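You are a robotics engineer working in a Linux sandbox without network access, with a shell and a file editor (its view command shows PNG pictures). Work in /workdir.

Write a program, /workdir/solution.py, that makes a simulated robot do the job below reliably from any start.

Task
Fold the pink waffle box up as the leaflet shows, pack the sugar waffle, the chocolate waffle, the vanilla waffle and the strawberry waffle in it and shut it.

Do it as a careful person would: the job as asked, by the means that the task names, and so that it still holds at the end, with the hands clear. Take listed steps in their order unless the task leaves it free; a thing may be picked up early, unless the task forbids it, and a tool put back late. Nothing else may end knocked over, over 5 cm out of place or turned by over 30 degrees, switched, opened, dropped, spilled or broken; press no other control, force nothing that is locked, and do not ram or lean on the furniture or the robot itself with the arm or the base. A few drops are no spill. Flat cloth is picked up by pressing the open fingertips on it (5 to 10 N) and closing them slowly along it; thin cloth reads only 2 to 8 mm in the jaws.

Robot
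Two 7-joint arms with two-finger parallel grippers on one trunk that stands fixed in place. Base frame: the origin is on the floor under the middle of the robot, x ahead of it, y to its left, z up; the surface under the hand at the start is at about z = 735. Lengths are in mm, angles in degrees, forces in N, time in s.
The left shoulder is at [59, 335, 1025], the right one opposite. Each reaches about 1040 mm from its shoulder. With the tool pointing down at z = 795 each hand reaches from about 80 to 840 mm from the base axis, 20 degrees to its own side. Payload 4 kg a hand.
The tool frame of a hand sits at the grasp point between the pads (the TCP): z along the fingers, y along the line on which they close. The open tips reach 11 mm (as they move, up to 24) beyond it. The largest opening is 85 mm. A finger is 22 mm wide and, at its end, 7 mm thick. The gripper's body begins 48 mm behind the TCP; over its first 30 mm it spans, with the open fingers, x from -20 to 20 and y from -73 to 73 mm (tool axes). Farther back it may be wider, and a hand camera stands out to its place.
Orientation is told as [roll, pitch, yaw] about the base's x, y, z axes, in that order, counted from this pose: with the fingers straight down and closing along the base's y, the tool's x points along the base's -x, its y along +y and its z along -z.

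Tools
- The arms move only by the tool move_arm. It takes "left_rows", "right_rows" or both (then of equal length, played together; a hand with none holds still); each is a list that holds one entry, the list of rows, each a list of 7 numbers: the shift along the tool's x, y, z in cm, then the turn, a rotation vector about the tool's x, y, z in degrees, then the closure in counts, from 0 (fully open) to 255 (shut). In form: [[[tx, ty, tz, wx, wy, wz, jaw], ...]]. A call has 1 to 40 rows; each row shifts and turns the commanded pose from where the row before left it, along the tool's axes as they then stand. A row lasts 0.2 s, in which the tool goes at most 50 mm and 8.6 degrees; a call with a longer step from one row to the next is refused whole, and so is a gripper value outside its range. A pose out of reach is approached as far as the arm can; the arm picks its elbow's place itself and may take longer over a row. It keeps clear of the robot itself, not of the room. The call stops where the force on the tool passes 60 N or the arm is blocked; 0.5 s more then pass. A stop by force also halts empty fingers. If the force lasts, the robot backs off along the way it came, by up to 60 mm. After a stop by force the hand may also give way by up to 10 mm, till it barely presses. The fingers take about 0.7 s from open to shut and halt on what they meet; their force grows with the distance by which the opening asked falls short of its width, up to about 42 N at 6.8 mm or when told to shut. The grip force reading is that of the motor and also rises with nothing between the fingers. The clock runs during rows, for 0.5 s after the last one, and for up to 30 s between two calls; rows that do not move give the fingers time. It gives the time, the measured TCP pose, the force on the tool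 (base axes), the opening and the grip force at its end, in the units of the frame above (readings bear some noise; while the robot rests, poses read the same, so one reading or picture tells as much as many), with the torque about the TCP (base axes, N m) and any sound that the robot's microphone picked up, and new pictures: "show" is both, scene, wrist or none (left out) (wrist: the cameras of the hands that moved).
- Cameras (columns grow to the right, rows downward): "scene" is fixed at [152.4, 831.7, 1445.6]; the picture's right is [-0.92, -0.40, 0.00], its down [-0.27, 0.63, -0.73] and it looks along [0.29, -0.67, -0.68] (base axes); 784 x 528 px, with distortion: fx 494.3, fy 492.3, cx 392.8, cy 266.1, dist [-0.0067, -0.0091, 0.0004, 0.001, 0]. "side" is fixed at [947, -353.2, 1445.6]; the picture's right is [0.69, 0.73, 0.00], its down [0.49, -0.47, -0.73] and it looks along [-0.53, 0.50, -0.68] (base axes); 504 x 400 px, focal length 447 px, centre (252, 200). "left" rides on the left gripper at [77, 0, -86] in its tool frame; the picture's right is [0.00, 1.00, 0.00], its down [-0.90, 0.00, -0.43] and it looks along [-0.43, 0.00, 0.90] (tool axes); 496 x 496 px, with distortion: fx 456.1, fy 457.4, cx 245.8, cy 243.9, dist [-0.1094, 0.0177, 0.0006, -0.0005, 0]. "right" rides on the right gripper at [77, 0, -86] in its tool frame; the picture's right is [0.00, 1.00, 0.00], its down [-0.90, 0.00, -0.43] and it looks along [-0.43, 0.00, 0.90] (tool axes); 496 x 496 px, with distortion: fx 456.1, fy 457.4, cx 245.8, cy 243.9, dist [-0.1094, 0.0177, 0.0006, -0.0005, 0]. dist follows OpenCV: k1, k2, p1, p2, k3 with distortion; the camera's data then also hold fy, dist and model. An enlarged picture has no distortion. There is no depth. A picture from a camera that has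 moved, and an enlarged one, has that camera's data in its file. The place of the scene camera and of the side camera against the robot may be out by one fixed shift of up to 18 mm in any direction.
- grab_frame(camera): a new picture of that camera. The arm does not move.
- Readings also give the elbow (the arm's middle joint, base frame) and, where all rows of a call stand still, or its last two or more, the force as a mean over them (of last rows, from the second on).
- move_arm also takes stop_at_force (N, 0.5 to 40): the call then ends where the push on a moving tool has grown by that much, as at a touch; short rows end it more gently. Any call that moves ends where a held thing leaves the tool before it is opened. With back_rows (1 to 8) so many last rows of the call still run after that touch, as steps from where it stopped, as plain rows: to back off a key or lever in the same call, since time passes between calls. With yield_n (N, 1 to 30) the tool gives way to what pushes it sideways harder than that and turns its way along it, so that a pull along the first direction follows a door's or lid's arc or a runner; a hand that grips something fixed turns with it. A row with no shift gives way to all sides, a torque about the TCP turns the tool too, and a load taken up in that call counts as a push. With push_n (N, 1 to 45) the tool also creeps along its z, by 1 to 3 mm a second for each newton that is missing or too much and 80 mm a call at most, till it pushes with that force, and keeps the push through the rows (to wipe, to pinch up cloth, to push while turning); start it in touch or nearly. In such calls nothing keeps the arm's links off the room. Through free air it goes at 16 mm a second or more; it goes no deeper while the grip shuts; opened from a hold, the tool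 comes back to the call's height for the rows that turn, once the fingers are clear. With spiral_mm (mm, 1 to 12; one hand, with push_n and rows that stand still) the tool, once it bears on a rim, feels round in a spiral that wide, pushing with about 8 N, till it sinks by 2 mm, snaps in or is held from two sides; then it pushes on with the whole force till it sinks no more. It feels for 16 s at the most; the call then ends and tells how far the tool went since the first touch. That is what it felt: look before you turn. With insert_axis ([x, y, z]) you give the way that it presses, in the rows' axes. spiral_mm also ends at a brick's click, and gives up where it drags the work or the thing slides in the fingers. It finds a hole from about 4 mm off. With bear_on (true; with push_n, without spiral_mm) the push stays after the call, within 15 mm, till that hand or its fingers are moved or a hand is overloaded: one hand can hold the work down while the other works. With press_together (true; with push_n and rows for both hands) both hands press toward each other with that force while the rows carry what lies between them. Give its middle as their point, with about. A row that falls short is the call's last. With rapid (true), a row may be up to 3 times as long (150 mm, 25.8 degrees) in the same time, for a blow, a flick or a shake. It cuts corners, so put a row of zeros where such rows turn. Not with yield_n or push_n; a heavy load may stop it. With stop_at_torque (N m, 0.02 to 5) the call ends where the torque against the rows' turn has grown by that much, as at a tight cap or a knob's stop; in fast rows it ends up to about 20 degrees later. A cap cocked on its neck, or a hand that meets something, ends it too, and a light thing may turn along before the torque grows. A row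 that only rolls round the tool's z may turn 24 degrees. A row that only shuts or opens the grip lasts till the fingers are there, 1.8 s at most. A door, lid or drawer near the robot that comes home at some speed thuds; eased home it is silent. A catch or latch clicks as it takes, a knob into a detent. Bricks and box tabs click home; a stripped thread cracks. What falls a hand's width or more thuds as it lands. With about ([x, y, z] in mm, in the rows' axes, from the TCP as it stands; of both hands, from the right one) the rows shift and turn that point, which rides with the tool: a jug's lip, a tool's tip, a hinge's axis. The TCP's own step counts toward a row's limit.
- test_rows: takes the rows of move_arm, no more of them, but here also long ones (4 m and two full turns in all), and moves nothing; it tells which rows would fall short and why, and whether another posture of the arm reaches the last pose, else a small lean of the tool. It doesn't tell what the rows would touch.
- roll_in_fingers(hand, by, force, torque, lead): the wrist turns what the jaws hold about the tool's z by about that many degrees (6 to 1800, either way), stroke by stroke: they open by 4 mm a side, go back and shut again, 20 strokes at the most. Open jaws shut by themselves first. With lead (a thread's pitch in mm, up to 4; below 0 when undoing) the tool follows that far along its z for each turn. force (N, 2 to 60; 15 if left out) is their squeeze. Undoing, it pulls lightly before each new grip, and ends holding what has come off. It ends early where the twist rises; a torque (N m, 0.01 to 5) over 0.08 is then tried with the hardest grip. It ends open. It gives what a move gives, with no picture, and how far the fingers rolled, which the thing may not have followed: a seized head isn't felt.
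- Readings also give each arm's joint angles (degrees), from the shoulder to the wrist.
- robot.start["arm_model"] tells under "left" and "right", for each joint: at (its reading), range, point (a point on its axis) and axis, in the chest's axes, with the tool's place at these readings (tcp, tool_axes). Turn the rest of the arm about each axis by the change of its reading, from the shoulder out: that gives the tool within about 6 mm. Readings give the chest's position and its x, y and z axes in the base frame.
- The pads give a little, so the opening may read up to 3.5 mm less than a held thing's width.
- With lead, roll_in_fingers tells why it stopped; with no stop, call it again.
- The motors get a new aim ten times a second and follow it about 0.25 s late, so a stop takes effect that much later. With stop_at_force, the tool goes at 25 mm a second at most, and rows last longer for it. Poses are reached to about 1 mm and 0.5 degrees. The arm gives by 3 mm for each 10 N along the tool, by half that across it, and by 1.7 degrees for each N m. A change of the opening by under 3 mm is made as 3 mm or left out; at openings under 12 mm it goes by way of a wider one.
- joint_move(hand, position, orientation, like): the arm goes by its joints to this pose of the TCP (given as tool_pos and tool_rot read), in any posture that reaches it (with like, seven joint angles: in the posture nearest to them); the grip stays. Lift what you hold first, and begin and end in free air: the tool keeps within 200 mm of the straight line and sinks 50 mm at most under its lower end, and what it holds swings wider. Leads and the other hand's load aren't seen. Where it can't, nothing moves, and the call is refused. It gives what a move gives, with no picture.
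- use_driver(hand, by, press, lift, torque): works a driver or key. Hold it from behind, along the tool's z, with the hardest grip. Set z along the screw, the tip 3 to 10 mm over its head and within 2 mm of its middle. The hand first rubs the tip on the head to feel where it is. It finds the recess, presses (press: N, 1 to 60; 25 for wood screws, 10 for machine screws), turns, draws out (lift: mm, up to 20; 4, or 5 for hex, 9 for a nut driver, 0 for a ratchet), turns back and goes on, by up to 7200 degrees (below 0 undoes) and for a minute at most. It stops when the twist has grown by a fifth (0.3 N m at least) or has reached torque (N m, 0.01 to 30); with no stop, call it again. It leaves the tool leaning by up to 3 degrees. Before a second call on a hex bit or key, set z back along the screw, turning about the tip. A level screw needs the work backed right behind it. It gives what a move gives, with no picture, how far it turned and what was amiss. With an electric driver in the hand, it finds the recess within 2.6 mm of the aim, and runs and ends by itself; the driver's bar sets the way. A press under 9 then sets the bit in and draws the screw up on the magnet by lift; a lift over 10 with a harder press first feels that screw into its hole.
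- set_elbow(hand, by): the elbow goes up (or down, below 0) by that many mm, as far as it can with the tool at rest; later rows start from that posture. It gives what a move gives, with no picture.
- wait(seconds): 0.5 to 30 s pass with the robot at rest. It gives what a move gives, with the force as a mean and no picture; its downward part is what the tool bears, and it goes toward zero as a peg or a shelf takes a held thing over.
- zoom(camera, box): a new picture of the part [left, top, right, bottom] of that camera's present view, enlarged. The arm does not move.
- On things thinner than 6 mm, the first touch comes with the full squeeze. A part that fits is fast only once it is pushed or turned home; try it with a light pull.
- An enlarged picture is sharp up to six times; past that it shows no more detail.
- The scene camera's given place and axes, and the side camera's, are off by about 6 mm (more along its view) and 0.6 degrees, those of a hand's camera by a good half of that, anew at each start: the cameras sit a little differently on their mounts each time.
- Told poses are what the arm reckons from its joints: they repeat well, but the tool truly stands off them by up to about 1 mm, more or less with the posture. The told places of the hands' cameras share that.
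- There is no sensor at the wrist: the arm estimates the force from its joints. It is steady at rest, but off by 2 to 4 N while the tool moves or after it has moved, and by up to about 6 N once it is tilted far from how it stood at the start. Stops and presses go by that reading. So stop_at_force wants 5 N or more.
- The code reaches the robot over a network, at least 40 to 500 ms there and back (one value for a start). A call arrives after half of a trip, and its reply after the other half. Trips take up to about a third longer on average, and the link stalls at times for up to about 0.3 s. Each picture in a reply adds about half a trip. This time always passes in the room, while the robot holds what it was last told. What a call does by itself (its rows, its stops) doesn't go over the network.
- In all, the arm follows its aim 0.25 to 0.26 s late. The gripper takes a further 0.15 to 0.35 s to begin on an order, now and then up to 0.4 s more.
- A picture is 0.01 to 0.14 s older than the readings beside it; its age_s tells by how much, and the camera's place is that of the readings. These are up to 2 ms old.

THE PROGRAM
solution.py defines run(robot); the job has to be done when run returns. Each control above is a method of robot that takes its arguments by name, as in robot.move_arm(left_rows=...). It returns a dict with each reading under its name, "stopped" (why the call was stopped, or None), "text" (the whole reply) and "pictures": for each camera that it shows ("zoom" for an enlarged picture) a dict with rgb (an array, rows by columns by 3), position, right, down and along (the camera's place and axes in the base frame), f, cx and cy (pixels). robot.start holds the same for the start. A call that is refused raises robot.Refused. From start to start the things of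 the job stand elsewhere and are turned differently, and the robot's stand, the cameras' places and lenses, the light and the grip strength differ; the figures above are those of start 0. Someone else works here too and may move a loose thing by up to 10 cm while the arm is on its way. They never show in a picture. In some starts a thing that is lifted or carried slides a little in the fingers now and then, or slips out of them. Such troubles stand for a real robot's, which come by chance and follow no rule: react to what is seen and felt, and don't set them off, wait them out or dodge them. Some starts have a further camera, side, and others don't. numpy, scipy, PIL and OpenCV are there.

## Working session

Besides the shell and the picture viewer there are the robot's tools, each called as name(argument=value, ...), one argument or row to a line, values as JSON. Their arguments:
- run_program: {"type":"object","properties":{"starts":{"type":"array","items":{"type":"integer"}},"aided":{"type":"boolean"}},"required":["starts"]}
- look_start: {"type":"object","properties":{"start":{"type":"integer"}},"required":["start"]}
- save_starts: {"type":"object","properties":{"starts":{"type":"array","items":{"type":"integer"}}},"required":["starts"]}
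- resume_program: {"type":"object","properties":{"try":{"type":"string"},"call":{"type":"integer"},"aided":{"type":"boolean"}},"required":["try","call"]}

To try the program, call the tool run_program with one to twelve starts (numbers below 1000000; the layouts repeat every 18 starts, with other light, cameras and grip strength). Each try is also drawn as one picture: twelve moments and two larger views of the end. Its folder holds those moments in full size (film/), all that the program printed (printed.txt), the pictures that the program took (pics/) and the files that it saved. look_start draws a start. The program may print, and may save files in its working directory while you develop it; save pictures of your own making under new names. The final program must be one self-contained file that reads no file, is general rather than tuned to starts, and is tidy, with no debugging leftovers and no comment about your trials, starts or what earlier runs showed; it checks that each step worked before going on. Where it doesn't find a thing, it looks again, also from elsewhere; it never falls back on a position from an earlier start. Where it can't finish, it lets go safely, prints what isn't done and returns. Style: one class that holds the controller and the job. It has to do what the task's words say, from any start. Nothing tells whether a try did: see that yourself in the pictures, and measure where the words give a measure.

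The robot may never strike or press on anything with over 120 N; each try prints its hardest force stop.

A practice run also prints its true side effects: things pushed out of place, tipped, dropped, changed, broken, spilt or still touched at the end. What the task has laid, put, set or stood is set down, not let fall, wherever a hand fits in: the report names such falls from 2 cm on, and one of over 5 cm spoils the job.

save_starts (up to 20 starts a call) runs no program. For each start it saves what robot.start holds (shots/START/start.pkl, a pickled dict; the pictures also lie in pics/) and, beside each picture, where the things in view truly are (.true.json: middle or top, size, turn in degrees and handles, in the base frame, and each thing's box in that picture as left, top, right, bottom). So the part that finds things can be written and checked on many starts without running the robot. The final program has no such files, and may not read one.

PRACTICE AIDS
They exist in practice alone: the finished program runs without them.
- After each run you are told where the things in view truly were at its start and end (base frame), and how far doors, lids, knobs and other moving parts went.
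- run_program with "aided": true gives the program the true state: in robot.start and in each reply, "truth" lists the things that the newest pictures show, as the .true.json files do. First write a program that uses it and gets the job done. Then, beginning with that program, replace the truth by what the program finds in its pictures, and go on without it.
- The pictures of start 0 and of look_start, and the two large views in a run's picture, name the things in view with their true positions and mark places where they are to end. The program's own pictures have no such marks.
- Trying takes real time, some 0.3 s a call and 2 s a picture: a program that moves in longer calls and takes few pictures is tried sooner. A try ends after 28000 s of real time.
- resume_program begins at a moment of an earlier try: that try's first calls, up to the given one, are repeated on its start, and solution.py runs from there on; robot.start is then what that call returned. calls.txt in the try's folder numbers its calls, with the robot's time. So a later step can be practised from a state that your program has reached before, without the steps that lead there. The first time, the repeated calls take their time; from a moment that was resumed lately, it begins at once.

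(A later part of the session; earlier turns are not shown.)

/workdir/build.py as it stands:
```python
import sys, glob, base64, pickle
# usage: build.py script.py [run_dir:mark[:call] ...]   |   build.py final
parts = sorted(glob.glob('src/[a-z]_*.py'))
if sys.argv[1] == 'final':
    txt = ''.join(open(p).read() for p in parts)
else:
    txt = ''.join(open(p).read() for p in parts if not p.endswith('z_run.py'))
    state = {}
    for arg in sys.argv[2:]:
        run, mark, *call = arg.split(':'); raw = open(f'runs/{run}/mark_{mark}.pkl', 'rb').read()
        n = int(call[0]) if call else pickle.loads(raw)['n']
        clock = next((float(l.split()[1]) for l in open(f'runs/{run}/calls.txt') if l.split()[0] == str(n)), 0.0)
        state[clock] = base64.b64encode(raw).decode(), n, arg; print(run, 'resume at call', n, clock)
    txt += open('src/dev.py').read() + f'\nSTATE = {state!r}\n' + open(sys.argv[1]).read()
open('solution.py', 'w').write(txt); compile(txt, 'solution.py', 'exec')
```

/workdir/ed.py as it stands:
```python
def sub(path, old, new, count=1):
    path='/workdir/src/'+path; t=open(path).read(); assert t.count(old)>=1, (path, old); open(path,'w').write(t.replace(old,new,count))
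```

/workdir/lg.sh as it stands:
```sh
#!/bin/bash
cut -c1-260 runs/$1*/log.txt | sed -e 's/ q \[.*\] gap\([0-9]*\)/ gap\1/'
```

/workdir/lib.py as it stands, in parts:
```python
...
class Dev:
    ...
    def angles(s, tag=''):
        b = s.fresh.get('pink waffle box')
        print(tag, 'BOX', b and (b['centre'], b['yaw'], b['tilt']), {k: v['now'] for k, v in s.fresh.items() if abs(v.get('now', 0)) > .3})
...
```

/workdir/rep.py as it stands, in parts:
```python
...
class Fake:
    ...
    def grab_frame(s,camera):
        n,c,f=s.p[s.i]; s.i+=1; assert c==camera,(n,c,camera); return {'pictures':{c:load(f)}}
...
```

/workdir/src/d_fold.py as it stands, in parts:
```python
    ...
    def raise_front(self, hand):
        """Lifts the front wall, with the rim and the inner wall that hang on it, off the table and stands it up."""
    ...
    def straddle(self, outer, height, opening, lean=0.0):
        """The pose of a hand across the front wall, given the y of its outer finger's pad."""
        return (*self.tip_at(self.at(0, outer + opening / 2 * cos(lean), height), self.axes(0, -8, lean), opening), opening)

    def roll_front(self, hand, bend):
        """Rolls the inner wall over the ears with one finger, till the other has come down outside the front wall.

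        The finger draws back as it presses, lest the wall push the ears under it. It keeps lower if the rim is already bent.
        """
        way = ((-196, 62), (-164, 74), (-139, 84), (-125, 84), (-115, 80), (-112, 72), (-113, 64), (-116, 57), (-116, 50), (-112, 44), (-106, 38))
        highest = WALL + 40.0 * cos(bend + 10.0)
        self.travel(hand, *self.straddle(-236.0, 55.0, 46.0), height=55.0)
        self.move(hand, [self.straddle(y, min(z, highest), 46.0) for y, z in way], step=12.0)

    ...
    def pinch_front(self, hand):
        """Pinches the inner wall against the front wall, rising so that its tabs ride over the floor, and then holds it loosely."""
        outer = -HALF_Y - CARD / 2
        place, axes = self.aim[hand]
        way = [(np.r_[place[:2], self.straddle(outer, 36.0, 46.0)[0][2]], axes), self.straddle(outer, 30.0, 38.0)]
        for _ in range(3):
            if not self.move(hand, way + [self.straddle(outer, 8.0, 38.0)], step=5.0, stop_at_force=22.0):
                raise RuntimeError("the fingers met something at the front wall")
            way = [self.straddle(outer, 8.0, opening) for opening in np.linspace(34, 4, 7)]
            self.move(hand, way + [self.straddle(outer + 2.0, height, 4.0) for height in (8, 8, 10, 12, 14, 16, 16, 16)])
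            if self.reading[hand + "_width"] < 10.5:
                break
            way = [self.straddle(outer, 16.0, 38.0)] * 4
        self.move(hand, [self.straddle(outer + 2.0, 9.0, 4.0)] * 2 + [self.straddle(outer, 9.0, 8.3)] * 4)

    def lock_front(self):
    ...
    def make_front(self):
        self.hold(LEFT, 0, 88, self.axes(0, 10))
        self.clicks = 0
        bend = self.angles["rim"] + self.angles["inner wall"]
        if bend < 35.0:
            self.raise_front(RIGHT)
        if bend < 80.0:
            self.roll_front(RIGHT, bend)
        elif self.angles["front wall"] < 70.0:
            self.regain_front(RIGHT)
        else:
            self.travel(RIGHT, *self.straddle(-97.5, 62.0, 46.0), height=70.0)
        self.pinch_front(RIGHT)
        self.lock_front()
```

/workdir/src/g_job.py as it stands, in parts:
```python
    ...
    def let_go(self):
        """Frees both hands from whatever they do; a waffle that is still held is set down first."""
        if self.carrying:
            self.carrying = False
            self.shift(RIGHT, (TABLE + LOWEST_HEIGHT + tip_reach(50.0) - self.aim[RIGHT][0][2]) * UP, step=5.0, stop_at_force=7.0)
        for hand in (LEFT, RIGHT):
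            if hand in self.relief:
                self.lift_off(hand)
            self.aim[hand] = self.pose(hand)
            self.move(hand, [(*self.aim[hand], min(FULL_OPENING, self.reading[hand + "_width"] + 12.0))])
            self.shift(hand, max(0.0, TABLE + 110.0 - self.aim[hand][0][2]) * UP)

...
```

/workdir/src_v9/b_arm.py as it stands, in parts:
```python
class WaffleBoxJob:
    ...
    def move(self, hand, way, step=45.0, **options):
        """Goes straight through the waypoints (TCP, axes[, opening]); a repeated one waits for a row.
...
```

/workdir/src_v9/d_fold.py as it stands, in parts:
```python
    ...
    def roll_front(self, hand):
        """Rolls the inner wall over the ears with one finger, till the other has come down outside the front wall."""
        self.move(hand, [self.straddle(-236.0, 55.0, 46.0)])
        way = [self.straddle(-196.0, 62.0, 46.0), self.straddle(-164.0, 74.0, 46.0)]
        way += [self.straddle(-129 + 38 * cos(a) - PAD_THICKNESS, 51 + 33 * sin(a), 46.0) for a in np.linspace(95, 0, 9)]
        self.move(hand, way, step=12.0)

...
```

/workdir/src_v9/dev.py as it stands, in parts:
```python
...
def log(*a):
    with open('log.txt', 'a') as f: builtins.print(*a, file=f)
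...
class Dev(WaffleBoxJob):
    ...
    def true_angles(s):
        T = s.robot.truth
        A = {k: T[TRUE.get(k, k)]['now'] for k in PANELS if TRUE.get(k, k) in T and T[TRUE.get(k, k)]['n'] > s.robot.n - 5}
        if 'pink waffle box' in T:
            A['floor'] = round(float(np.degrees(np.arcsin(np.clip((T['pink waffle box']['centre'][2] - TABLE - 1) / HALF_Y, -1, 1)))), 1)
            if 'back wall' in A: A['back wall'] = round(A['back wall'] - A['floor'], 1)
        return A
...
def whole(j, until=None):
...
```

resume_program(
  try="094_start5013",
  call=266,
  aided=true,
)

```text
start 5013: the program ran to its end; ended at 472 s after 3 calls; force stops 0; side effects: waffle box is still touched; waffle box front is still touched; waffle box back is still touched; waffle box lid is still touched; waffle box inner is still touched; picture: runs/096_start5013/film.png
truly, at the start (base frame, mm): pink waffle box middle [389.0, 276.0, 736.0], turned -5.0 degrees; sugar waffle middle [453.0, -194.0, 749.0], turned -25.0 degrees; pink waffle box inside top [389.0, 278.0, 737.0], turned -5.0 degrees; chocolate waffle middle [487.0, -126.0, 749.0], turned -30.0 degrees; vanilla waffle middle [351.0, -143.0, 749.0], turned -28.0 degrees; strawberry waffle middle [385.0, -75.0, 749.0], turned -24.0 degrees; pink waffle box right side middle [519.0, 264.0, 736.0], turned to 0.0 degrees (shut 90.0, open 0.0); pink waffle box right front ear middle [509.0, 152.0, 736.0], turned to -0.0 degrees (shut 90.0, open 0.0); pink waffle box front wall middle [379.0, 167.0, 736.0], turned to -0.0 degrees (shut 90.0, open 0.0); pink waffle box right back ear middle [529.0, 373.0, 736.0], turned to 0.0 degrees (shut 90.0, open 0.0); waffle tray middle [419.0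, -135.0, 741.0], turned -117.0 degrees; pink waffle box wall top middle [376.0, 140.0, 736.0], turned to -0.0 degrees (shut 90.0, open 0.0); waffle box leaflet middle [736.0, 289.0, 868.0], turned -95.0 degrees; pink waffle box back wall middle [399.0, 386.0, 736.0], turned to -0.0 degrees (shut 90.0, open 0.0); pink waffle box inner wall middle [374.0, 113.0, 736.0], turned to -0.0 degrees (shut 90.0, open 0.0); pink waffle box left side middle [259.0, 288.0, 736.0], turned to 0.0 degrees (shut 90.0, open 0.0)
truly, at the end (base frame, mm): pink waffle box middle [474.0, 257.0, 736.0], turned 0.0 degrees; sugar waffle middle [453.0, -194.0, 749.0], turned -25.0 degrees; pink waffle box inside top [474.0, 258.0, 737.0], turned 0.0 degrees; chocolate waffle middle [487.0, -126.0, 749.0], turned -30.0 degrees; vanilla waffle middle [351.0, -143.0, 749.0], turned -28.0 degrees; strawberry waffle middle [385.0, -75.0, 749.0], turned -24.0 degrees; pink waffle box inner wall middle [474.0, 200.0, 778.0], turned to 8.6 degrees (shut 90.0, open 0.0); pink waffle box wall top middle [474.0, 174.0, 784.0], turned to 95.6 degrees (shut 90.0, open 0.0); pink waffle box front wall middle [474.0, 171.0, 761.0], turned to 89.7 degrees (shut 90.0, open 0.0); pink waffle box back wall middle [474.0, 367.0, 736.0], turned to -0.0 degrees (shut 90.0, open 0.0); pink waffle box left back ear middle [395.0, 342.0, 760.0], turned to 85.5 degrees (shut 90.0, open 0.0); pink waffle box right back ear middle [554.0, 341.0, 760.0], turned to 85.2 degrees (shut 90.0, open 0.0); pink waffle box left side middle [368.0, 257.0, 761.0], turned to 91.6 degrees (shut 90.0, open 0.0); pink waffle box lid middle [475.0, 472.0, 736.0], turned to 0.0 degrees (shut 90.0, open 0.0); pink waffle box right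 side middle [580.0, 256.0, 761.0], turned to 90.7 degrees (shut 90.0, open 0.0); pink waffle box left lid wing middle [353.0, 476.0, 736.0], turned to 0.2 degrees (shut 90.0, open 0.0)
truly, parts that move: pink waffle box right side turns from 90 (shut) to 0 (open) degrees: 0 at the start, 0 to 91.2 on the way, 90.7 at the end; pink waffle box right front ear turns from 90 (shut) to 0 (open) degrees: -0 at the start, -0 to 113.8 on the way, 94.7 at the end; pink waffle box front wall turns from 90 (shut) to 0 (open) degrees: -0 at the start, -0 to 92 on the way, 89.7 at the end; pink waffle box right back ear turns from 90 (shut) to 0 (open) degrees: 0 at the start, 0 to 85.3 on the way, 85.2 at the end; pink waffle box wall top turns from 90 (shut) to 0 (open) degrees: -0 at the start, -0 to 95.6 on the way, 95.6 at the end; pink waffle box back wall turns from 90 (shut) to 0 (open) degrees: -0 at the start, -0 to -0 on the way, -0 at the end; pink waffle box inner wall turns from 90 (shut) to 0 (open) degrees: -0 at the start, -0 to 11.1 on the way, 8.6 at the end; pink waffle box left side turns from 90 (shut) to 0 (open) degrees: 0 at the start, 0 to 91.6 on the way, 91.6 at the end
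{'right_tool_pos': [471.3, 187.8, 775.4], 'right_wrist_force': [0.9, -3.8, 13.0], 'right_width': 49.2, 'left_tool_pos': [473.4, 343.8, 748.7], 'left_wrist_force': [-1.9, -1.1, 34.3]}
{'inner wall': 8.6, 'wall top': 95.6, 'front wall': 89.7, 'back wall': -0.0, 'left front ear': 98.4, 'left back ear': 85.5, 'right back ear': 85.2, 'right front ear': 94.7, 'left side': 91.6, 'lid': 0.0}
```

```bash
cd /workdir && ls runs/096_start5013/pics | grep png; cp $(ls runs/096_start5013/pics/*right.png | tail -1) /tmp/r.png
```

```text
313_side.png
314_right.png
315_left.png
```

View /tmp/r.png

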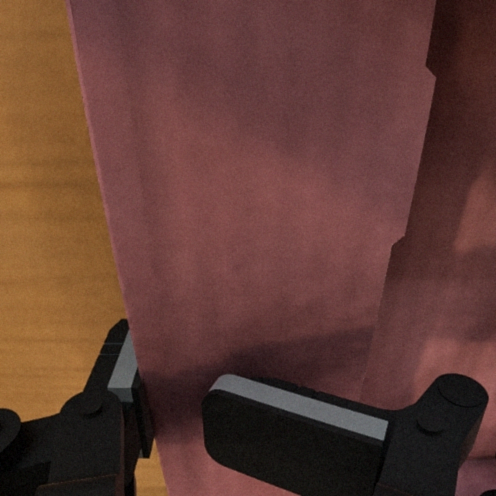

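```bash
cd /workdir && for f in runs/0[6-9]*/log.txt; do sed -n '/STEP front wall/,/MARK front wall/p' $f | grep " r tip" | grep -o "w[0-9]\.[0-9] g[0-9][0-9]\.[0-9]" | cut -d' ' -f1; done | sort | uniq -c; grep -n "def recover" -A3 src/g_job.py >/dev/null; python3 - <<'E'
from ed import sub
sub('d_fold.py', '''    def roll_front(self, hand, bend):
        """Rolls the inner wall over the ears with one finger, till the other has come down outside the front wall.

        The finger draws back as it presses, lest the wall push the ears under it. It keeps lower if the rim is already bent.
        """''', '''    def roll_front(self, hand, highest=np.inf):
        """Rolls the inner wall over the ears with one finger, till the other has come down outside the front wall.

        The finger draws back as it presses, so that the front wall does not push the ears in under the inner wall.
        """''')
sub('d_fold.py', '''        highest = WALL + 40.0 * cos(bend + 10.0)
''', '')
sub('d_fold.py', '''            if self.reading[hand + "_width"] < 10.5:
                break
            way = [self.straddle(outer, 16.0, 38.0)] * 4
        self.move(hand, [self.straddle(outer + 2.0, 9.0, 4.0)] * 2 + [self.straddle(outer, 9.0, 8.3)] * 4)
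''', '''            if 5.0 < self.reading[hand + "_width"] < 10.5:
                self.pinched = True
                self.move(hand, [self.straddle(outer + 2.0, 9.0, 4.0)] * 2 + [self.straddle(outer, 9.0, 8.3)] * 4)
                return
            way = [self.straddle(outer, 16.0, 38.0)] * 4
        raise RuntimeError("the inner wall did not come round")
''')
sub('d_fold.py', '''        bend = self.angles["rim"] + self.angles["inner wall"]
        if bend < 35.0:
            self.raise_front(RIGHT)
        if bend < 80.0:
            self.roll_front(RIGHT, bend)
''', '''        if not self.pinched and self.angles["front wall"] < 43.0:
            self.raise_front(RIGHT)
            self.roll_front(RIGHT)
        elif not self.pinched:
            self.roll_front(RIGHT, highest=68.0)
''')
sub('b_arm.py', '''        self.carrying = False
        self.mounts''', '''        self.pinched = self.carrying = False
        self.mounts''')
E
cat > exp_front.py <<'E'
def look(j, tag=''):
    for c in ('side', 'right', 'left'): j.robot.grab_frame(camera=c)
    A = j.true_angles(); log('    LOOK', tag, [A.get(k) for k in ('front wall', 'rim', 'inner wall', 'far front ear', 'near front ear', 'far wall', 'near wall')])
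def script(j):
    roll = j.roll_front
    def r(*a, **k): roll(*a, **k); look(j, 'rolled')
    j.roll_front = r
    mark = j.mark
    def m(name):
        del j.roll_front, j.mark; mark(name); j.roll_front = r; j.mark = m
    j.mark = m
    whole(j, 'front wall')
E
python3 build.py exp_front.py
```

```text
     96 w0.0
      1 w7.5
     10 w7.9
     26 w8.0
     24 w8.1
      3 w8.2
      1 w8.4
```

run_program(
  starts=[5013,5020,4010,5007],
  aided=true,
)

```text
start 5013: the program ran to its end; ended at 413 s after 242 calls; force stops 0; side effects: none; picture: runs/097_start5013/film.png
truly, at the start (base frame, mm): pink waffle box middle [389.0, 276.0, 736.0], turned -5.0 degrees; sugar waffle middle [453.0, -194.0, 749.0], turned -25.0 degrees; pink waffle box inside top [389.0, 278.0, 737.0], turned -5.0 degrees; chocolate waffle middle [487.0, -126.0, 749.0], turned -30.0 degrees; vanilla waffle middle [351.0, -143.0, 749.0], turned -28.0 degrees; strawberry waffle middle [385.0, -75.0, 749.0], turned -24.0 degrees; pink waffle box right side middle [519.0, 264.0, 736.0], turned to 0.0 degrees (shut 90.0, open 0.0); pink waffle box right front ear middle [509.0, 152.0, 736.0], turned to -0.0 degrees (shut 90.0, open 0.0); pink waffle box front wall middle [379.0, 167.0, 736.0], turned to -0.0 degrees (shut 90.0, open 0.0); pink waffle box right back ear middle [529.0, 373.0, 736.0], turned to 0.0 degrees (shut 90.0, open 0.0); waffle tray middle [419.0, -135.0, 741.0], turned -117.0 degrees; pink waffle box wall top middle [376.0, 140.0, 736.0], turned to -0.0 degrees (shut 90.0, open 0.0); waffle box leaflet middle [736.0, 289.0, 868.0], turned -95.0 degrees; pink waffle box back wall middle [399.0, 386.0, 736.0], turned to -0.0 degrees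 (shut 90.0, open 0.0); pink waffle box inner wall middle [374.0, 113.0, 736.0], turned to -0.0 degrees (shut 90.0, open 0.0); pink waffle box left side middle [259.0, 288.0, 736.0], turned to 0.0 degrees (shut 90.0, open 0.0)
truly, at the end (base frame, mm): pink waffle box middle [472.0, 241.0, 736.0], turned 1.0 degrees; pink waffle box inside top [472.0, 242.0, 737.0], turned 1.0 degrees; vanilla waffle middle [351.0, -143.0, 749.0], turned -28.0 degrees; strawberry waffle middle [385.0, -75.0, 749.0], turned -24.0 degrees; pink waffle box wall top middle [473.0, 158.0, 785.0], turned to 85.0 degrees (shut 90.0, open 0.0); pink waffle box front wall middle [473.0, 155.0, 761.0], turned to 89.4 degrees (shut 90.0, open 0.0); pink waffle box inner wall middle [473.0, 161.0, 761.0], turned to 94.1 degrees (shut 90.0, open 0.0); pink waffle box lid middle [471.0, 456.0, 736.0], turned to -0.0 degrees (shut 90.0, open 0.0); pink waffle box lid flap middle [470.0, 558.0, 736.0], turned to -0.0 degrees (shut 90.0, open 0.0); pink waffle box right side middle [579.0, 242.0, 761.0], turned to 89.0 degrees (shut 90.0, open 0.0); pink waffle box left side middle [366.0, 240.0, 761.0], turned to 89.0 degrees (shut 90.0, open 0.0); pink waffle box left lid wing middle [349.0, 459.0, 736.0], turned to 0.2 degrees (shut 90.0, open 0.0); pink waffle box back wall middle [471.0, 351.0, 736.0], turned to 0.0 degrees (shut 90.0, open 0.0); pink waffle box right lid wing middle [592.0, 461.0, 736.0], turned to 0.0 degrees (shut 90.0, open 0.0); pink waffle box left back ear middle [392.0, 325.0, 761.0], turned to 86.2 degrees (shut 90.0, open 0.0); pink waffle box right back ear middle [552.0, 327.0, 761.0], turned to 84.1 degrees (shut 90.0, open 0.0)
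truly, parts that move: pink waffle box right side turns from 90 (shut) to 0 (open) degrees: 0 at the start, 0 to 141.9 on the way, 89 at the end; pink waffle box right front ear turns from 90 (shut) to 0 (open) degrees: -0 at the start, -12.6 to 145.3 on the way, 89.6 at the end; pink waffle box front wall turns from 90 (shut) to 0 (open) degrees: -0 at the start, -0 to 90.5 on the way, 89.4 at the end; pink waffle box right back ear turns from 90 (shut) to 0 (open) degrees: 0 at the start, -12.5 to 145.8 on the way, 84.1 at the end; pink waffle box wall top turns from 90 (shut) to 0 (open) degrees: -0 at the start, -0 to 99.6 on the way, 85 at the end; pink waffle box back wall turns from 90 (shut) to 0 (open) degrees: -0 at the start, -0.2 to 1.7 on the way, 0 at the end; pink waffle box inner wall turns from 90 (shut) to 0 (open) degrees: -0 at the start, -0 to 107.3 on the way, 94.1 at the end; pink waffle box left side turns from 90 (shut) to 0 (open) degrees: 0 at the start, 0 to 145.1 on the way, 89 at the end
Trying again: the fingers met something at the front wall.

start 5020: the program ran to its end; ended at 390 s after 180 calls; force stops 0; side effects: none; picture: runs/097_start5020/film.png
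truly, at the start (base frame, mm): pink waffle box middle [450.0, 180.0, 736.0], turned -34.0 degrees; sugar waffle middle [415.0, -139.0, 749.0], turned -167.0 degrees; pink waffle box inside top [451.0, 182.0, 737.0], turned -34.0 degrees; chocolate waffle middle [430.0, -213.0, 749.0], turned -172.0 degrees; vanilla waffle middle [527.0, -117.0, 749.0], turned -170.0 degrees; strawberry waffle middle [542.0, -191.0, 749.0], turned -166.0 degrees; pink waffle box right side middle [559.0, 107.0, 736.0], turned to 0.0 degrees (shut 90.0, open 0.0); pink waffle box back wall middle [512.0, 271.0, 736.0], turned to -0.0 degrees (shut 90.0, open 0.0); pink waffle box right back ear middle [620.0, 198.0, 736.0], turned to 0.0 degrees (shut 90.0, open 0.0); pink waffle box front wall middle [389.0, 89.0, 736.0], turned to -0.0 degrees (shut 90.0, open 0.0); pink waffle box right front ear middle [496.0, 15.0, 736.0], turned to -0.0 degrees (shut 90.0, open 0.0); pink waffle box wall top middle [373.0, 67.0, 736.0], turned to -0.0 degrees (shut 90.0, open 0.0); pink waffle box left side middle [342.0, 254.0, 736.0], turned to 0.0 degrees (shut 90.0, open 0.0); pink waffle box lid middle [571.0, 359.0, 736.0], turned to 0.0 degrees (shut 90.0, open 0.0); pink waffle box right lid wing middle [674.0, 294.0, 736.0], turned to 0.0 degrees (shut 90.0, open 0.0); pink waffle box left back ear middle [404.0, 344.0, 736.0], turned to 0.0 degrees (shut 90.0, open 0.0)
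truly, at the end (base frame, mm): pink waffle box middle [484.0, 220.0, 736.0], turned 0.0 degrees; sugar waffle middle [415.0, -139.0, 749.0], turned -167.0 degrees; pink waffle box inside top [484.0, 222.0, 738.0], turned 0.0 degrees; chocolate waffle middle [430.0, -213.0, 749.0], turned -172.0 degrees; vanilla waffle middle [527.0, -117.0, 749.0], turned -170.0 degrees; strawberry waffle middle [542.0, -191.0, 749.0], turned -166.0 degrees; pink waffle box wall top middle [485.0, 137.0, 785.0], turned to 83.7 degrees (shut 90.0, open 0.0); pink waffle box front wall middle [485.0, 134.0, 761.0], turned to 89.4 degrees (shut 90.0, open 0.0); pink waffle box inner wall middle [484.0, 141.0, 762.0], turned to 95.4 degrees (shut 90.0, open 0.0); pink waffle box lid middle [483.0, 436.0, 736.0], turned to 0.0 degrees (shut 90.0, open 0.0); pink waffle box lid flap middle [483.0, 537.0, 736.0], turned to -0.0 degrees (shut 90.0, open 0.0); pink waffle box left side middle [377.0, 220.0, 761.0], turned to 88.9 degrees (shut 90.0, open 0.0); pink waffle box right side middle [591.0, 221.0, 761.0], turned to 88.9 degrees (shut 90.0, open 0.0); pink waffle box left lid wing middle [362.0, 439.0, 736.0], turned to 0.1 degrees (shut 90.0, open 0.0); pink waffle box back wall middle [484.0, 330.0, 736.0], turned to -0.0 degrees (shut 90.0, open 0.0); pink waffle box right lid wing middle [604.0, 440.0, 736.0], turned to 0.0 degrees (shut 90.0, open 0.0)
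truly, parts that move: pink waffle box right side turns from 90 (shut) to 0 (open) degrees: 0 at the start, 0 to 142.3 on the way, 88.9 at the end; pink waffle box back wall turns from 90 (shut) to 0 (open) degrees: -0 at the start, -0 to 1.5 on the way, -0 at the end; pink waffle box right back ear turns from 90 (shut) to 0 (open) degrees: 0 at the start, -13.4 to 146.8 on the way, 85.8 at the end; pink waffle box front wall turns from 90 (shut) to 0 (open) degrees: -0 at the start, -0 to 90.5 on the way, 89.4 at the end; pink waffle box right front ear turns from 90 (shut) to 0 (open) degrees: -0 at the start, -13.5 to 146 on the way, 89.6 at the end; pink waffle box wall top turns from 90 (shut) to 0 (open) degrees: -0 at the start, -0 to 99.7 on the way, 83.7 at the end; pink waffle box left side turns from 90 (shut) to 0 (open) degrees: 0 at the start, 0 to 143.2 on the way, 88.9 at the end; pink waffle box lid turns from 90 (shut) to 0 (open) degrees: 0 at the start, 0 to 0.1 on the way, 0 at the end

start 4010: the program ran to its end; ended at 377 s after 213 calls; force stops 0; side effects: none; picture: runs/097_start4010/film.png
truly, at the start (base frame, mm): pink waffle box middle [423.0, 200.0, 736.0], turned -26.0 degrees; sugar waffle middle [478.0, -133.0, 749.0], turned 70.0 degrees; pink waffle box inside top [424.0, 202.0, 737.0], turned -26.0 degrees; chocolate waffle middle [408.0, -105.0, 749.0], turned 65.0 degrees; vanilla waffle middle [435.0, -239.0, 749.0], turned 67.0 degrees; strawberry waffle middle [365.0, -210.0, 749.0], turned 71.0 degrees; waffle tray middle [422.0, -172.0, 741.0], turned -22.0 degrees; pink waffle box right side middle [541.0, 144.0, 736.0], turned to 0.0 degrees (shut 90.0, open 0.0); pink waffle box right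 back ear middle [588.0, 243.0, 736.0], turned to 0.0 degrees (shut 90.0, open 0.0); pink waffle box right front ear middle [493.0, 43.0, 736.0], turned to -0.0 degrees (shut 90.0, open 0.0); pink waffle box back wall middle [471.0, 300.0, 736.0], turned to -0.0 degrees (shut 90.0, open 0.0); pink waffle box front wall middle [376.0, 101.0, 736.0], turned to -0.0 degrees (shut 90.0, open 0.0); waffle box leaflet middle [783.0, 145.0, 868.0], turned -79.0 degrees; pink waffle box wall top middle [364.0, 77.0, 736.0], turned to -0.0 degrees (shut 90.0, open 0.0); pink waffle box inner wall middle [353.0, 53.0, 736.0], turned to -0.0 degrees (shut 90.0, open 0.0); pink waffle box right lid wing middle [627.0, 345.0, 736.0], turned to 0.0 degrees (shut 90.0, open 0.0)
truly, at the end (base frame, mm): pink waffle box middle [476.0, 231.0, 736.0], turned 3.0 degrees; sugar waffle middle [478.0, -133.0, 749.0], turned 70.0 degrees; pink waffle box inside top [476.0, 232.0, 737.0], turned 3.0 degrees; chocolate waffle middle [408.0, -105.0, 749.0], turned 65.0 degrees; vanilla waffle middle [435.0, -239.0, 749.0], turned 67.0 degrees; strawberry waffle middle [365.0, -210.0, 749.0], turned 71.0 degrees; pink waffle box wall top middle [480.0, 148.0, 785.0], turned to 84.1 degrees (shut 90.0, open 0.0); pink waffle box front wall middle [480.0, 145.0, 761.0], turned to 89.4 degrees (shut 90.0, open 0.0); pink waffle box inner wall middle [480.0, 151.0, 762.0], turned to 95.0 degrees (shut 90.0, open 0.0); pink waffle box lid middle [466.0, 446.0, 736.0], turned to -0.0 degrees (shut 90.0, open 0.0); pink waffle box lid flap middle [462.0, 547.0, 736.0], turned to 0.0 degrees (shut 90.0, open 0.0); pink waffle box right side middle [583.0, 236.0, 761.0], turned to 88.9 degrees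 (shut 90.0, open 0.0); pink waffle box left side middle [370.0, 226.0, 761.0], turned to 88.9 degrees (shut 90.0, open 0.0); pink waffle box back wall middle [471.0, 341.0, 736.0], turned to -0.0 degrees (shut 90.0, open 0.0); pink waffle box right lid wing middle [587.0, 455.0, 736.0], turned to 0.1 degrees (shut 90.0, open 0.0); pink waffle box left lid wing middle [345.0, 444.0, 736.0], turned to 0.1 degrees (shut 90.0, open 0.0)
truly, parts that move: pink waffle box right side turns from 90 (shut) to 0 (open) degrees: 0 at the start, 0 to 143.1 on the way, 88.9 at the end; pink waffle box right back ear turns from 90 (shut) to 0 (open) degrees: 0 at the start, -15.8 to 147.4 on the way, 85.9 at the end; pink waffle box right front ear turns from 90 (shut) to 0 (open) degrees: -0 at the start, -15.9 to 146.5 on the way, 89.6 at the end; pink waffle box back wall turns from 90 (shut) to 0 (open) degrees: -0 at the start, -0.1 to 1.8 on the way, -0 at the end; pink waffle box front wall turns from 90 (shut) to 0 (open) degrees: -0 at the start, -0 to 90.5 on the way, 89.4 at the end; pink waffle box wall top turns from 90 (shut) to 0 (open) degrees: -0 at the start, -0 to 98.9 on the way, 84.1 at the end; pink waffle box inner wall turns from 90 (shut) to 0 (open) degrees: -0 at the start, -0 to 108.1 on the way, 95 at the end; pink waffle box right lid wing turns from 90 (shut) to 0 (open) degrees: 0 at the start, 0 to 0.1 on the way, 0.1 at the end
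Trying again: the fingers met something at the front wall.

start 5007: the program ran to its end; ended at 375 s after 230 calls; force stops 0; side effects: none; picture: runs/097_start5007/film.png
truly, at the start (base frame, mm): pink waffle box middle [447.0, 351.0, 736.0], turned 9.0 degrees; sugar waffle middle [344.0, -9.0, 749.0], turned 174.0 degrees; pink waffle box inside top [447.0, 352.0, 737.0], turned 9.0 degrees; chocolate waffle middle [333.0, -84.0, 749.0], turned 169.0 degrees; vanilla waffle middle [457.0, -25.0, 749.0], turned 171.0 degrees; strawberry waffle middle [446.0, -100.0, 749.0], turned 175.0 degrees; pink waffle box right side middle [576.0, 371.0, 736.0], turned to 0.0 degrees (shut 90.0, open 0.0); waffle tray middle [395.0, -54.0, 741.0], turned 82.0 degrees; pink waffle box front wall middle [464.0, 242.0, 736.0], turned to -0.0 degrees (shut 90.0, open 0.0); pink waffle box back wall middle [430.0, 459.0, 736.0], turned to -0.0 degrees (shut 90.0, open 0.0); pink waffle box right back ear middle [559.0, 479.0, 736.0], turned to 0.0 degrees (shut 90.0, open 0.0); pink waffle box right front ear middle [593.0, 260.0, 736.0], turned to -0.0 degrees (shut 90.0, open 0.0); pink waffle box wall top middle [468.0, 215.0, 736.0], turned to -0.0 degrees (shut 90.0, open 0.0); pink waffle box inner wall middle [472.0, 189.0, 736.0], turned to -0.0 degrees (shut 90.0, open 0.0); pink waffle box left side middle [318.0, 331.0, 736.0], turned to 0.0 degrees (shut 90.0, open 0.0); waffle box leaflet middle [792.0, 295.0, 868.0], turned -91.0 degrees
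truly, at the end (base frame, mm): pink waffle box middle [443.0, 295.0, 736.0], turned 0.0 degrees; sugar waffle middle [344.0, -9.0, 749.0], turned 174.0 degrees; pink waffle box inside top [443.0, 296.0, 738.0], turned 0.0 degrees; chocolate waffle middle [333.0, -84.0, 749.0], turned 169.0 degrees; vanilla waffle middle [457.0, -25.0, 749.0], turned 171.0 degrees; strawberry waffle middle [446.0, -100.0, 749.0], turned 175.0 degrees; pink waffle box wall top middle [443.0, 212.0, 785.0], turned to 85.2 degrees (shut 90.0, open 0.0); pink waffle box front wall middle [443.0, 209.0, 761.0], turned to 89.4 degrees (shut 90.0, open 0.0); pink waffle box inner wall middle [443.0, 215.0, 761.0], turned to 93.9 degrees (shut 90.0, open 0.0); pink waffle box lid middle [443.0, 510.0, 736.0], turned to 0.0 degrees (shut 90.0, open 0.0); pink waffle box right side middle [550.0, 295.0, 761.0], turned to 89.0 degrees (shut 90.0, open 0.0); pink waffle box lid flap middle [444.0, 612.0, 736.0], turned to 0.0 degrees (shut 90.0, open 0.0); pink waffle box left side middle [336.0, 295.0, 761.0], turned to 89.0 degrees (shut 90.0, open 0.0); pink waffle box back wall middle [443.0, 405.0, 736.0], turned to -0.0 degrees (shut 90.0, open 0.0); pink waffle box right lid wing middle [565.0, 513.0, 736.0], turned to 0.1 degrees (shut 90.0, open 0.0); pink waffle box left lid wing middle [322.0, 514.0, 736.0], turned to 0.2 degrees (shut 90.0, open 0.0)
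truly, parts that move: pink waffle box right side turns from 90 (shut) to 0 (open) degrees: 0 at the start, 0 to 142.4 on the way, 89 at the end; pink waffle box front wall turns from 90 (shut) to 0 (open) degrees: -0 at the start, -0.1 to 90.6 on the way, 89.4 at the end; pink waffle box back wall turns from 90 (shut) to 0 (open) degrees: -0 at the start, -0.3 to 0.9 on the way, -0 at the end; pink waffle box right back ear turns from 90 (shut) to 0 (open) degrees: 0 at the start, -13.7 to 148.5 on the way, 85.9 at the end; pink waffle box right front ear turns from 90 (shut) to 0 (open) degrees: -0 at the start, -0.6 to 146.8 on the way, 89.6 at the end; pink waffle box wall top turns from 90 (shut) to 0 (open) degrees: -0 at the start, -0 to 100.3 on the way, 85.2 at the end; pink waffle box inner wall turns from 90 (shut) to 0 (open) degrees: -0 at the start, -0 to 107.2 on the way, 93.9 at the end; pink waffle box left side turns from 90 (shut) to 0 (open) degrees: 0 at the start, 0 to 143 on the way, 89 at the end
Trying again: the fingers met something at the front wall.
```

```bash
cd /workdir && for d in runs/097_*; do echo $d; grep -h "^== .* wall ok" $d/log.txt | grep -o " [fn]wa=[^ ]*" | tr -d '\n'; echo; ./lg.sh ${d#runs/} | sed -n '/LOOK rolled/,/HEARD/p' | grep -v " l tip" | cut -c1-130; grep PRINT $d/log.txt; done
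```

```text
runs/097_start4010
 fwa=85/84.3 nwa=84/84.5 fwa=51/50.0 fwa=89/89.4
    LOOK rolled [71.3, 88.1, 20.8, 89.0, 89.0, 84.8, 90.1]
#164 295s r tip [  0.6 -72.4  42.4] lag [ -0.8   5.  -32.6] att [ 0 -8  0] F [-1.3 -4.4  3.8] w39.9 g7.6 gap165 STOP stopped in ro
#165 296s r tip [  0.8 -71.9  41.8] lag [ -0.9   4.4 -32.1] att [ 0 -8  0] F [-3.9 -4.6  6.2] w39.3 g10.7 gap164 touch
PRINT Trying again: the fingers met something at the front wall.
#169 303s r tip [  1.3 -68.3  46.3] lag [ 0.4 -0.7 -1.9] att [ 0 -8  0] F [0.  0.  1.4] w52.5 g0.0 gap160 
#170 304s r tip [  1.  -69.9  87. ] lag [0.7 0.7 3.3] att [ 0 -8  0] F [ 0.1 -0.2  0.6] w52.5 g0.1 gap159 
#172 313s r tip [  -1.  -114.4  222.9] lag [1.1 0.4 3.5] att [-90   0 -35] F [0.2 0.6 0.2] w85.2 g0.1 gap448 
#174 316s r tip [   0.1 -114.3  226.3] lag [-0.2  0.2  0.1] att [-90   0 -35] F [0.  0.  0.4] w85.2 g0.1 gap450 
#176 319s r tip [  -0.2 -114.1  226.2] lag [0.1 0.1 0.3] att [-90   0 -35] F [-0.2  0.   0.2] w85.2 g0.1 gap450 
== #180 front wall ok=True box [475.5 230.3   2.5] err [-0.9  0.5 -0.1] len 4750 wood [0 0 0 0] fwa=51/50.0 rim=41/47.7 iwa=18/14.
STEP front wall box [475.5 230.3   2.5] margin [29.3]
== #185 front wall ok=True box [475.4 230.3   2.5] err [-1.1  0.4 -0.1] len 3780 wood [0 0 0 0] rim=41/47.7 cpu0.5
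== #192 front wall ok=True box [475.3 230.2   2.5] err [-1.3  0.4 -0.1] len 3650 wood [0 0 0 0]  cpu0.5
#193 338s r tip [  -0.7 -212.6   56.2] lag [ 0.7 -0.3  0.4] att [ 0 -8  0] F [-0.6  1.7  1.6] w46.5 g0.0 gap306 
#194 343s r tip [ -0.3 -79.9  46. ] lag [ 0.3 -2.8 -6. ] att [ 0 -8 -1] F [-0.1  0.4  9. ] w48.9 g2.1 gap176 
    LOOK rolled [74.8, 82.7, 27.9, 88.9, 88.9, 84.8, 90.0]
#198 346s r tip [ -0.3 -69.   34.7] lag [  0.3   1.5 -25.1] att [ 0 -8  0] F [-0.1 -1.9  3.2] w38.4 g0.4 gap163 STOP stopped in ro
#199 348s r tip [  0.5 -68.1  10.5] lag [-0.5  0.5 -0.9] att [ 0 -8  0] F [ 0.4 -0.3  3. ] w38.7 g2.9 gap161 
#200 352s r tip [  0.4 -83.1  13.8] lag [-0.5  0.4  3.6] att [ 0 -8  1] F [ 0.5  0.5 -7.7] w8.4 g13.6 gap175 
#201 354s r tip [  1.  -83.2  10. ] lag [-1.   0.8  0.6] att [ 0 -8  0] F [ 0.2 -2.1  1.7] w8.7 g1.4 gap175 
     HEARD click, click
PRINT Trying again: the fingers met something at the front wall.
runs/097_start5007
 fwa=85/83.8 nwa=85/84.2 fwa=51/48.2 fwa=90/89.4
    LOOK rolled [67.4, 91.9, 16.4, 88.6, 88.6, 90.2, 90.2]
#179 298s r tip [  0.5 -65.6  51.3] lag [ -0.6  -2.  -41.8] att [ 0 -8  0] F [ 1.4 -4.9  5.9] w38.1 g1.6 gap159 touch
PRINT Trying again: the fingers met something at the front wall.
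#184 304s r tip [ -0.1 -65.4  54.8] lag [ 0.1  0.1 -0.4] att [ 0 -7  0] F [ 0.9 -3.9  0.8] w51.1 g0.2 gap158 
#185 305s r tip [ -0.2 -65.2  90.5] lag [ 0.2 -0.1 -0.5] att [ 0 -7  0] F [ 1.2 -2.9  0.4] w51.1 g0.2 gap157 
#187 312s r tip [   0.4 -113.2  226. ] lag [-0.4 -0.8  0.5] att [-90   0 -35] F [ 0.9 -0.2 -0.9] w85.2 g0.1 gap448 
#189 316s r tip [   0.2 -113.4  225.2] lag [-0.2 -0.6  1.2] att [-90   0 -35] F [ 0.4 -2.1 -0.5] w85.2 g0.1 gap450 
#191 319s r tip [   0.1 -115.1  227.2] lag [-0.1  1.1 -0.8] att [-90   0 -35] F [ 0.8 -1.8  0.2] w85.2 g0.1 gap451 
== #195 front wall ok=True box [444.3 293.5  -0.2] err [ 0.7 -0.9  0.1] len 4535 wood [0 0 0 0] fwa=51/48.2 rim=39/48.7 iwa=13/4.7
STEP front wall box [444.3 293.5  -0.2] margin [12.2]
== #200 front wall ok=True box [444.2 293.6  -0.2] err [ 0.6 -0.7  0.1] len 3550 wood [0 0 0 0] rim=39/48.7 iwa=13/4.7 cpu0.5
== #207 front wall ok=True box [444.3 293.6  -0.2] err [ 0.7 -0.8  0.1] len 3645 wood [0 0 0 0] iwa=13/4.7 cpu0.5
#208 333s r tip [  -0.6 -214.2   58. ] lag [ 0.7  1.2 -1.4] att [ 0 -8  0] F [-1.1 -2.4  2.4] w46.5 g0.1 gap304 
#209 337s r tip [ -0.2 -81.2  47.4] lag [ 0.3 -1.5 -7.5] att [ 0 -8 -1] F [ 0.3 -1.2 10.4] w48.0 g2.7 gap176 
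    LOOK rolled [77.1, 91.8, 14.0, 89.2, 89.3, 90.0, 90.0]
#213 340s r tip [  1.  -69.3  36.7] lag [ -0.9   1.9 -26.9] att [ 0 -8  0] F [ 0.2 -3.4  4.4] w40.0 g2.2 gap163 STOP stopped in ro
#214 342s r tip [  2.8 -69.   17.1] lag [-2.7  1.4 -6.7] att [ 0 -8  0] F [-0.1 -7.6 16.5] w44.3 g10.9 gap160 
#215 345s r tip [  0.7 -78.4  28.8] lag [ -0.6  -3.7 -11.2] att [ 0 -8 -1] F [-1.6 -3.7 15.3] w18.0 g7.2 gap172 
#216 348s r tip [  0.6 -68.6   7.8] lag [-0.5  1.1  1.6] att [ 0 -8  0] F [ 0.  -5.6  3.8] w36.3 g3.8 gap160 
#217 352s r tip [ -0.4 -82.3  11.9] lag [ 0.4 -0.4  5.6] att [ 0 -8  0] F [ 0.4  0.4 -7.1] w8.1 g28.8 gap174 
#218 354s r tip [  0.9 -82.3   9.4] lag [-0.9 -0.1  1.2] att [ 0 -8  0] F [ 0.2 -4.1  3.6] w8.4 g2.3 gap174 
     HEARD click, click
PRINT Trying again: the fingers met something at the front wall.
runs/097_start5013
 fwa=85/83.6 nwa=84/85.4 fwa=51/49.3 fwa=90/89.4
    LOOK rolled [74.5, 92.6, 13.3, 88.9, 88.9, 90.1, 90.1]
#194 335s r tip [  2.3 -69.1  37.3] lag [ -2.3   1.8 -26.9] att [ 0 -8 -1] F [-0.5 -5.3  4. ] w44.4 g14.5 gap164 touch
PRINT Trying again: the fingers met something at the front wall.
#198 341s r tip [  1.6 -65.6  43.6] lag [ 0.8 -0.6 -2.2] att [ 0 -8 -1] F [-1.3 -1.8  1.9] w54.0 g0.1 gap161 
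#199 342s r tip [  1.7 -67.4  86.5] lag [0.8 1.  3.9] att [ 0 -8  0] F [-2.6  0.7 -0.1] w53.2 g0.1 gap160 
#201 350s r tip [  -1.6 -113.9  222.9] lag [ 1.6 -0.1  3.5] att [-90   0 -35] F [ 1.4  1.1 -0.3] w85.2 g0.2 gap449 
#203 354s r tip [  -0.4 -114.1  226.9] lag [ 0.4  0.1 -0.4] att [-90   0 -35] F [ 0.3 -1.   0.9] w85.2 g0.0 gap450 
#205 357s r tip [   0.1 -114.   225.2] lag [-0.2 -0.   1.2] att [-90   0 -35] F [1.  0.2 1.9] w85.2 g0.1 gap451 
== #209 front wall ok=True box [471.6 240.4   0.5] err [-0.6 -0.4  0. ] len 4445 wood [0 0 0 0] fwa=51/49.3 rim=41/49.8 iwa=23/13.
STEP front wall box [471.6 240.4   0.5] margin [23.7]
== #214 front wall ok=True box [471.4 240.4   0.5] err [-0.7 -0.4  0.1] len 3645 wood [0 0 0 0] rim=41/49.8 iwa=23/13.5 cpu0.5
== #221 front wall ok=True box [471.3 240.6   0.5] err [-0.9 -0.2  0. ] len 3485 wood [0 0 0 0] iwa=23/13.5 cpu0.5
#222 374s r tip [  -0.4 -213.7   56.2] lag [0.3 0.7 0.3] att [ 0 -8  0] F [-1.6 -0.7  1. ] w46.0 g0.1 gap303 
#223 379s r tip [  0.1 -80.6  46.4] lag [-0.2 -2.2 -6.4] att [ 0 -8 -1] F [ 0.9  1.  10.8] w48.8 g3.2 gap174 
    LOOK rolled [73.2, 84.5, 25.5, 88.8, 88.8, 90.0, 90.0]
#227 382s r tip [ -0.1 -68.8  34.9] lag [ -0.    1.4 -25.2] att [ 0 -8  0] F [ 0.6 -1.9  2.6] w39.6 g0.3 gap161 STOP stopped in ro
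#228 384s r tip [  0.6 -66.9   9.7] lag [-0.6 -0.6 -0. ] att [ 0 -8  0] F [0.  0.4 5.6] w39.2 g2.5 gap157 
#229 388s r tip [  0.  -82.4  12.1] lag [-0.  -0.3  5.4] att [ 0 -8  1] F [ 1.   1.9 -6.2] w8.0 g11.9 gap174 
#230 390s r tip [  0.5 -82.2   9. ] lag [-0.5 -0.2  1.5] att [ 0 -8  0] F [-1.1 -0.3  2.2] w8.8 g0.3 gap173 
     HEARD click, click
PRINT Trying again: the fingers met something at the front wall.
runs/097_start5020
 fwa=84/84.0 nwa=85/84.5 fwa=91/89.4
    LOOK rolled [72.4, 90.2, 17.5, 88.8, 88.8, 84.5, 90.1]
#165 354s r tip [  0.4 -67.5  33.2] lag [ -0.3  -0.  -23.9] att [ 0 -8  0] F [ 0.3 -3.2  1.9] w35.7 g1.3 gap160 STOP stopped in ro
#166 356s r tip [ -0.1 -66.2  10.1] lag [ 0.1 -1.2 -0.5] att [ 0 -8  0] F [1.2 0.6 1.7] w38.8 g1.7 gap157 
#167 360s r tip [ -0.3 -81.6  11.5] lag [ 0.3 -1.1  6. ] att [ 0 -8  1] F [  0.9   5.  -11. ] w8.0 g28.3 gap173 
#168 363s r tip [  0.7 -82.1   9.5] lag [-0.7 -0.2  1.1] att [ 0 -8  0] F [ 1.4 -0.3  1. ] w8.0 g1.0 gap173 
     HEARD click, click
```

```bash
cd /workdir && python3 - <<'E'
from ed import sub
sub('d_fold.py', '''        """Rolls the inner wall over the ears with one finger, till the other has come down outside the front wall.

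        The finger draws back as it presses, so that the front wall does not push the ears in under the inner wall.
        """
        way = ((-196, 62), (-164, 74), (-139, 84), (-125, 84), (-115, 80), (-112, 72), (-113, 64), (-116, 57), (-116, 50), (-112, 44), (-106, 38))
''', '''        """Rolls the inner wall over the ears with one finger, till the other has come down outside the front wall."""
        way = [(-196.0, 62.0), (-164.0, 74.0)] + [(-129 + 38 * cos(a) - PAD_THICKNESS, 51 + 33 * sin(a)) for a in np.linspace(95, 0, 9)]
''')
E
python3 build.py exp_front.py 097_start4010:front_ears 097_start5007:front_ears 097_start5013:front_ears 097_start5020:front_ears
```

```text
097_start4010 resume at call 139 250.9
097_start5007 resume at call 155 259.5
097_start5013 resume at call 155 271.8
097_start5020 resume at call 140 301.2
```

resume_program(
  try="097_start4010",
  call=139,
  aided=true,
)

```text
start 4010: the program ran to its end; ended at 326 s after 40 calls; force stops 0; side effects: none; picture: runs/098_start4010/film.png
truly, at the start (base frame, mm): pink waffle box middle [423.0, 200.0, 736.0], turned -26.0 degrees; sugar waffle middle [478.0, -133.0, 749.0], turned 70.0 degrees; pink waffle box inside top [424.0, 202.0, 737.0], turned -26.0 degrees; chocolate waffle middle [408.0, -105.0, 749.0], turned 65.0 degrees; vanilla waffle middle [435.0, -239.0, 749.0], turned 67.0 degrees; strawberry waffle middle [365.0, -210.0, 749.0], turned 71.0 degrees; waffle tray middle [422.0, -172.0, 741.0], turned -22.0 degrees; pink waffle box right side middle [541.0, 144.0, 736.0], turned to 0.0 degrees (shut 90.0, open 0.0); pink waffle box right back ear middle [588.0, 243.0, 736.0], turned to 0.0 degrees (shut 90.0, open 0.0); pink waffle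 box right front ear middle [493.0, 43.0, 736.0], turned to -0.0 degrees (shut 90.0, open 0.0); pink waffle box back wall middle [471.0, 300.0, 736.0], turned to -0.0 degrees (shut 90.0, open 0.0); pink waffle box front wall middle [376.0, 101.0, 736.0], turned to -0.0 degrees (shut 90.0, open 0.0); waffle box leaflet middle [783.0, 145.0, 868.0], turned -79.0 degrees; pink waffle box wall top middle [364.0, 77.0, 736.0], turned to -0.0 degrees (shut 90.0, open 0.0); pink waffle box inner wall middle [353.0, 53.0, 736.0], turned to -0.0 degrees (shut 90.0, open 0.0); pink waffle box right lid wing middle [627.0, 345.0, 736.0], turned to 0.0 degrees (shut 90.0, open 0.0)
truly, at the end (base frame, mm): pink waffle box middle [476.0, 223.0, 736.0], turned 2.0 degrees; sugar waffle middle [478.0, -133.0, 749.0], turned 70.0 degrees; pink waffle box inside top [476.0, 225.0, 738.0], turned 2.0 degrees; chocolate waffle middle [408.0, -105.0, 749.0], turned 65.0 degrees; vanilla waffle middle [435.0, -239.0, 749.0], turned 67.0 degrees; strawberry waffle middle [365.0, -210.0, 749.0], turned 71.0 degrees; pink waffle box wall top middle [479.0, 140.0, 785.0], turned to 84.3 degrees (shut 90.0, open 0.0); pink waffle box front wall middle [480.0, 137.0, 761.0], turned to 89.4 degrees (shut 90.0, open 0.0); pink waffle box inner wall middle [479.0, 144.0, 762.0], turned to 94.8 degrees (shut 90.0, open 0.0); pink waffle box lid middle [467.0, 439.0, 736.0], turned to 0.0 degrees (shut 90.0, open 0.0); pink waffle box lid flap middle [462.0, 540.0, 736.0], turned to -0.0 degrees (shut 90.0, open 0.0); pink waffle box left side middle [369.0, 219.0, 761.0], turned to 88.9 degrees (shut 90.0, open 0.0); pink waffle box right side middle [582.0, 228.0, 761.0], turned to 88.9 degrees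 (shut 90.0, open 0.0); pink waffle box back wall middle [471.0, 333.0, 736.0], turned to -0.0 degrees (shut 90.0, open 0.0); pink waffle box left lid wing middle [345.0, 437.0, 736.0], turned to 0.1 degrees (shut 90.0, open 0.0); pink waffle box right lid wing middle [588.0, 447.0, 736.0], turned to 0.0 degrees (shut 90.0, open 0.0)
truly, parts that move: pink waffle box right side turns from 90 (shut) to 0 (open) degrees: 0 at the start, 0 to 143.1 on the way, 88.9 at the end; pink waffle box right back ear turns from 90 (shut) to 0 (open) degrees: 0 at the start, -15.8 to 147.4 on the way, 86 at the end; pink waffle box right front ear turns from 90 (shut) to 0 (open) degrees: -0 at the start, -15.9 to 146.5 on the way, 89.6 at the end; pink waffle box back wall turns from 90 (shut) to 0 (open) degrees: -0 at the start, -0 to 0.7 on the way, -0 at the end; pink waffle box front wall turns from 90 (shut) to 0 (open) degrees: -0 at the start, -0 to 89.8 on the way, 89.4 at the end; pink waffle box wall top turns from 90 (shut) to 0 (open) degrees: -0 at the start, -0 to 98.9 on the way, 84.3 at the end; pink waffle box inner wall turns from 90 (shut) to 0 (open) degrees: -0 at the start, -0 to 108.3 on the way, 94.8 at the end; pink waffle box right lid wing turns from 90 (shut) to 0 (open) degrees: 0 at the start, 0 to 0 on the way, 0 at the end
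```

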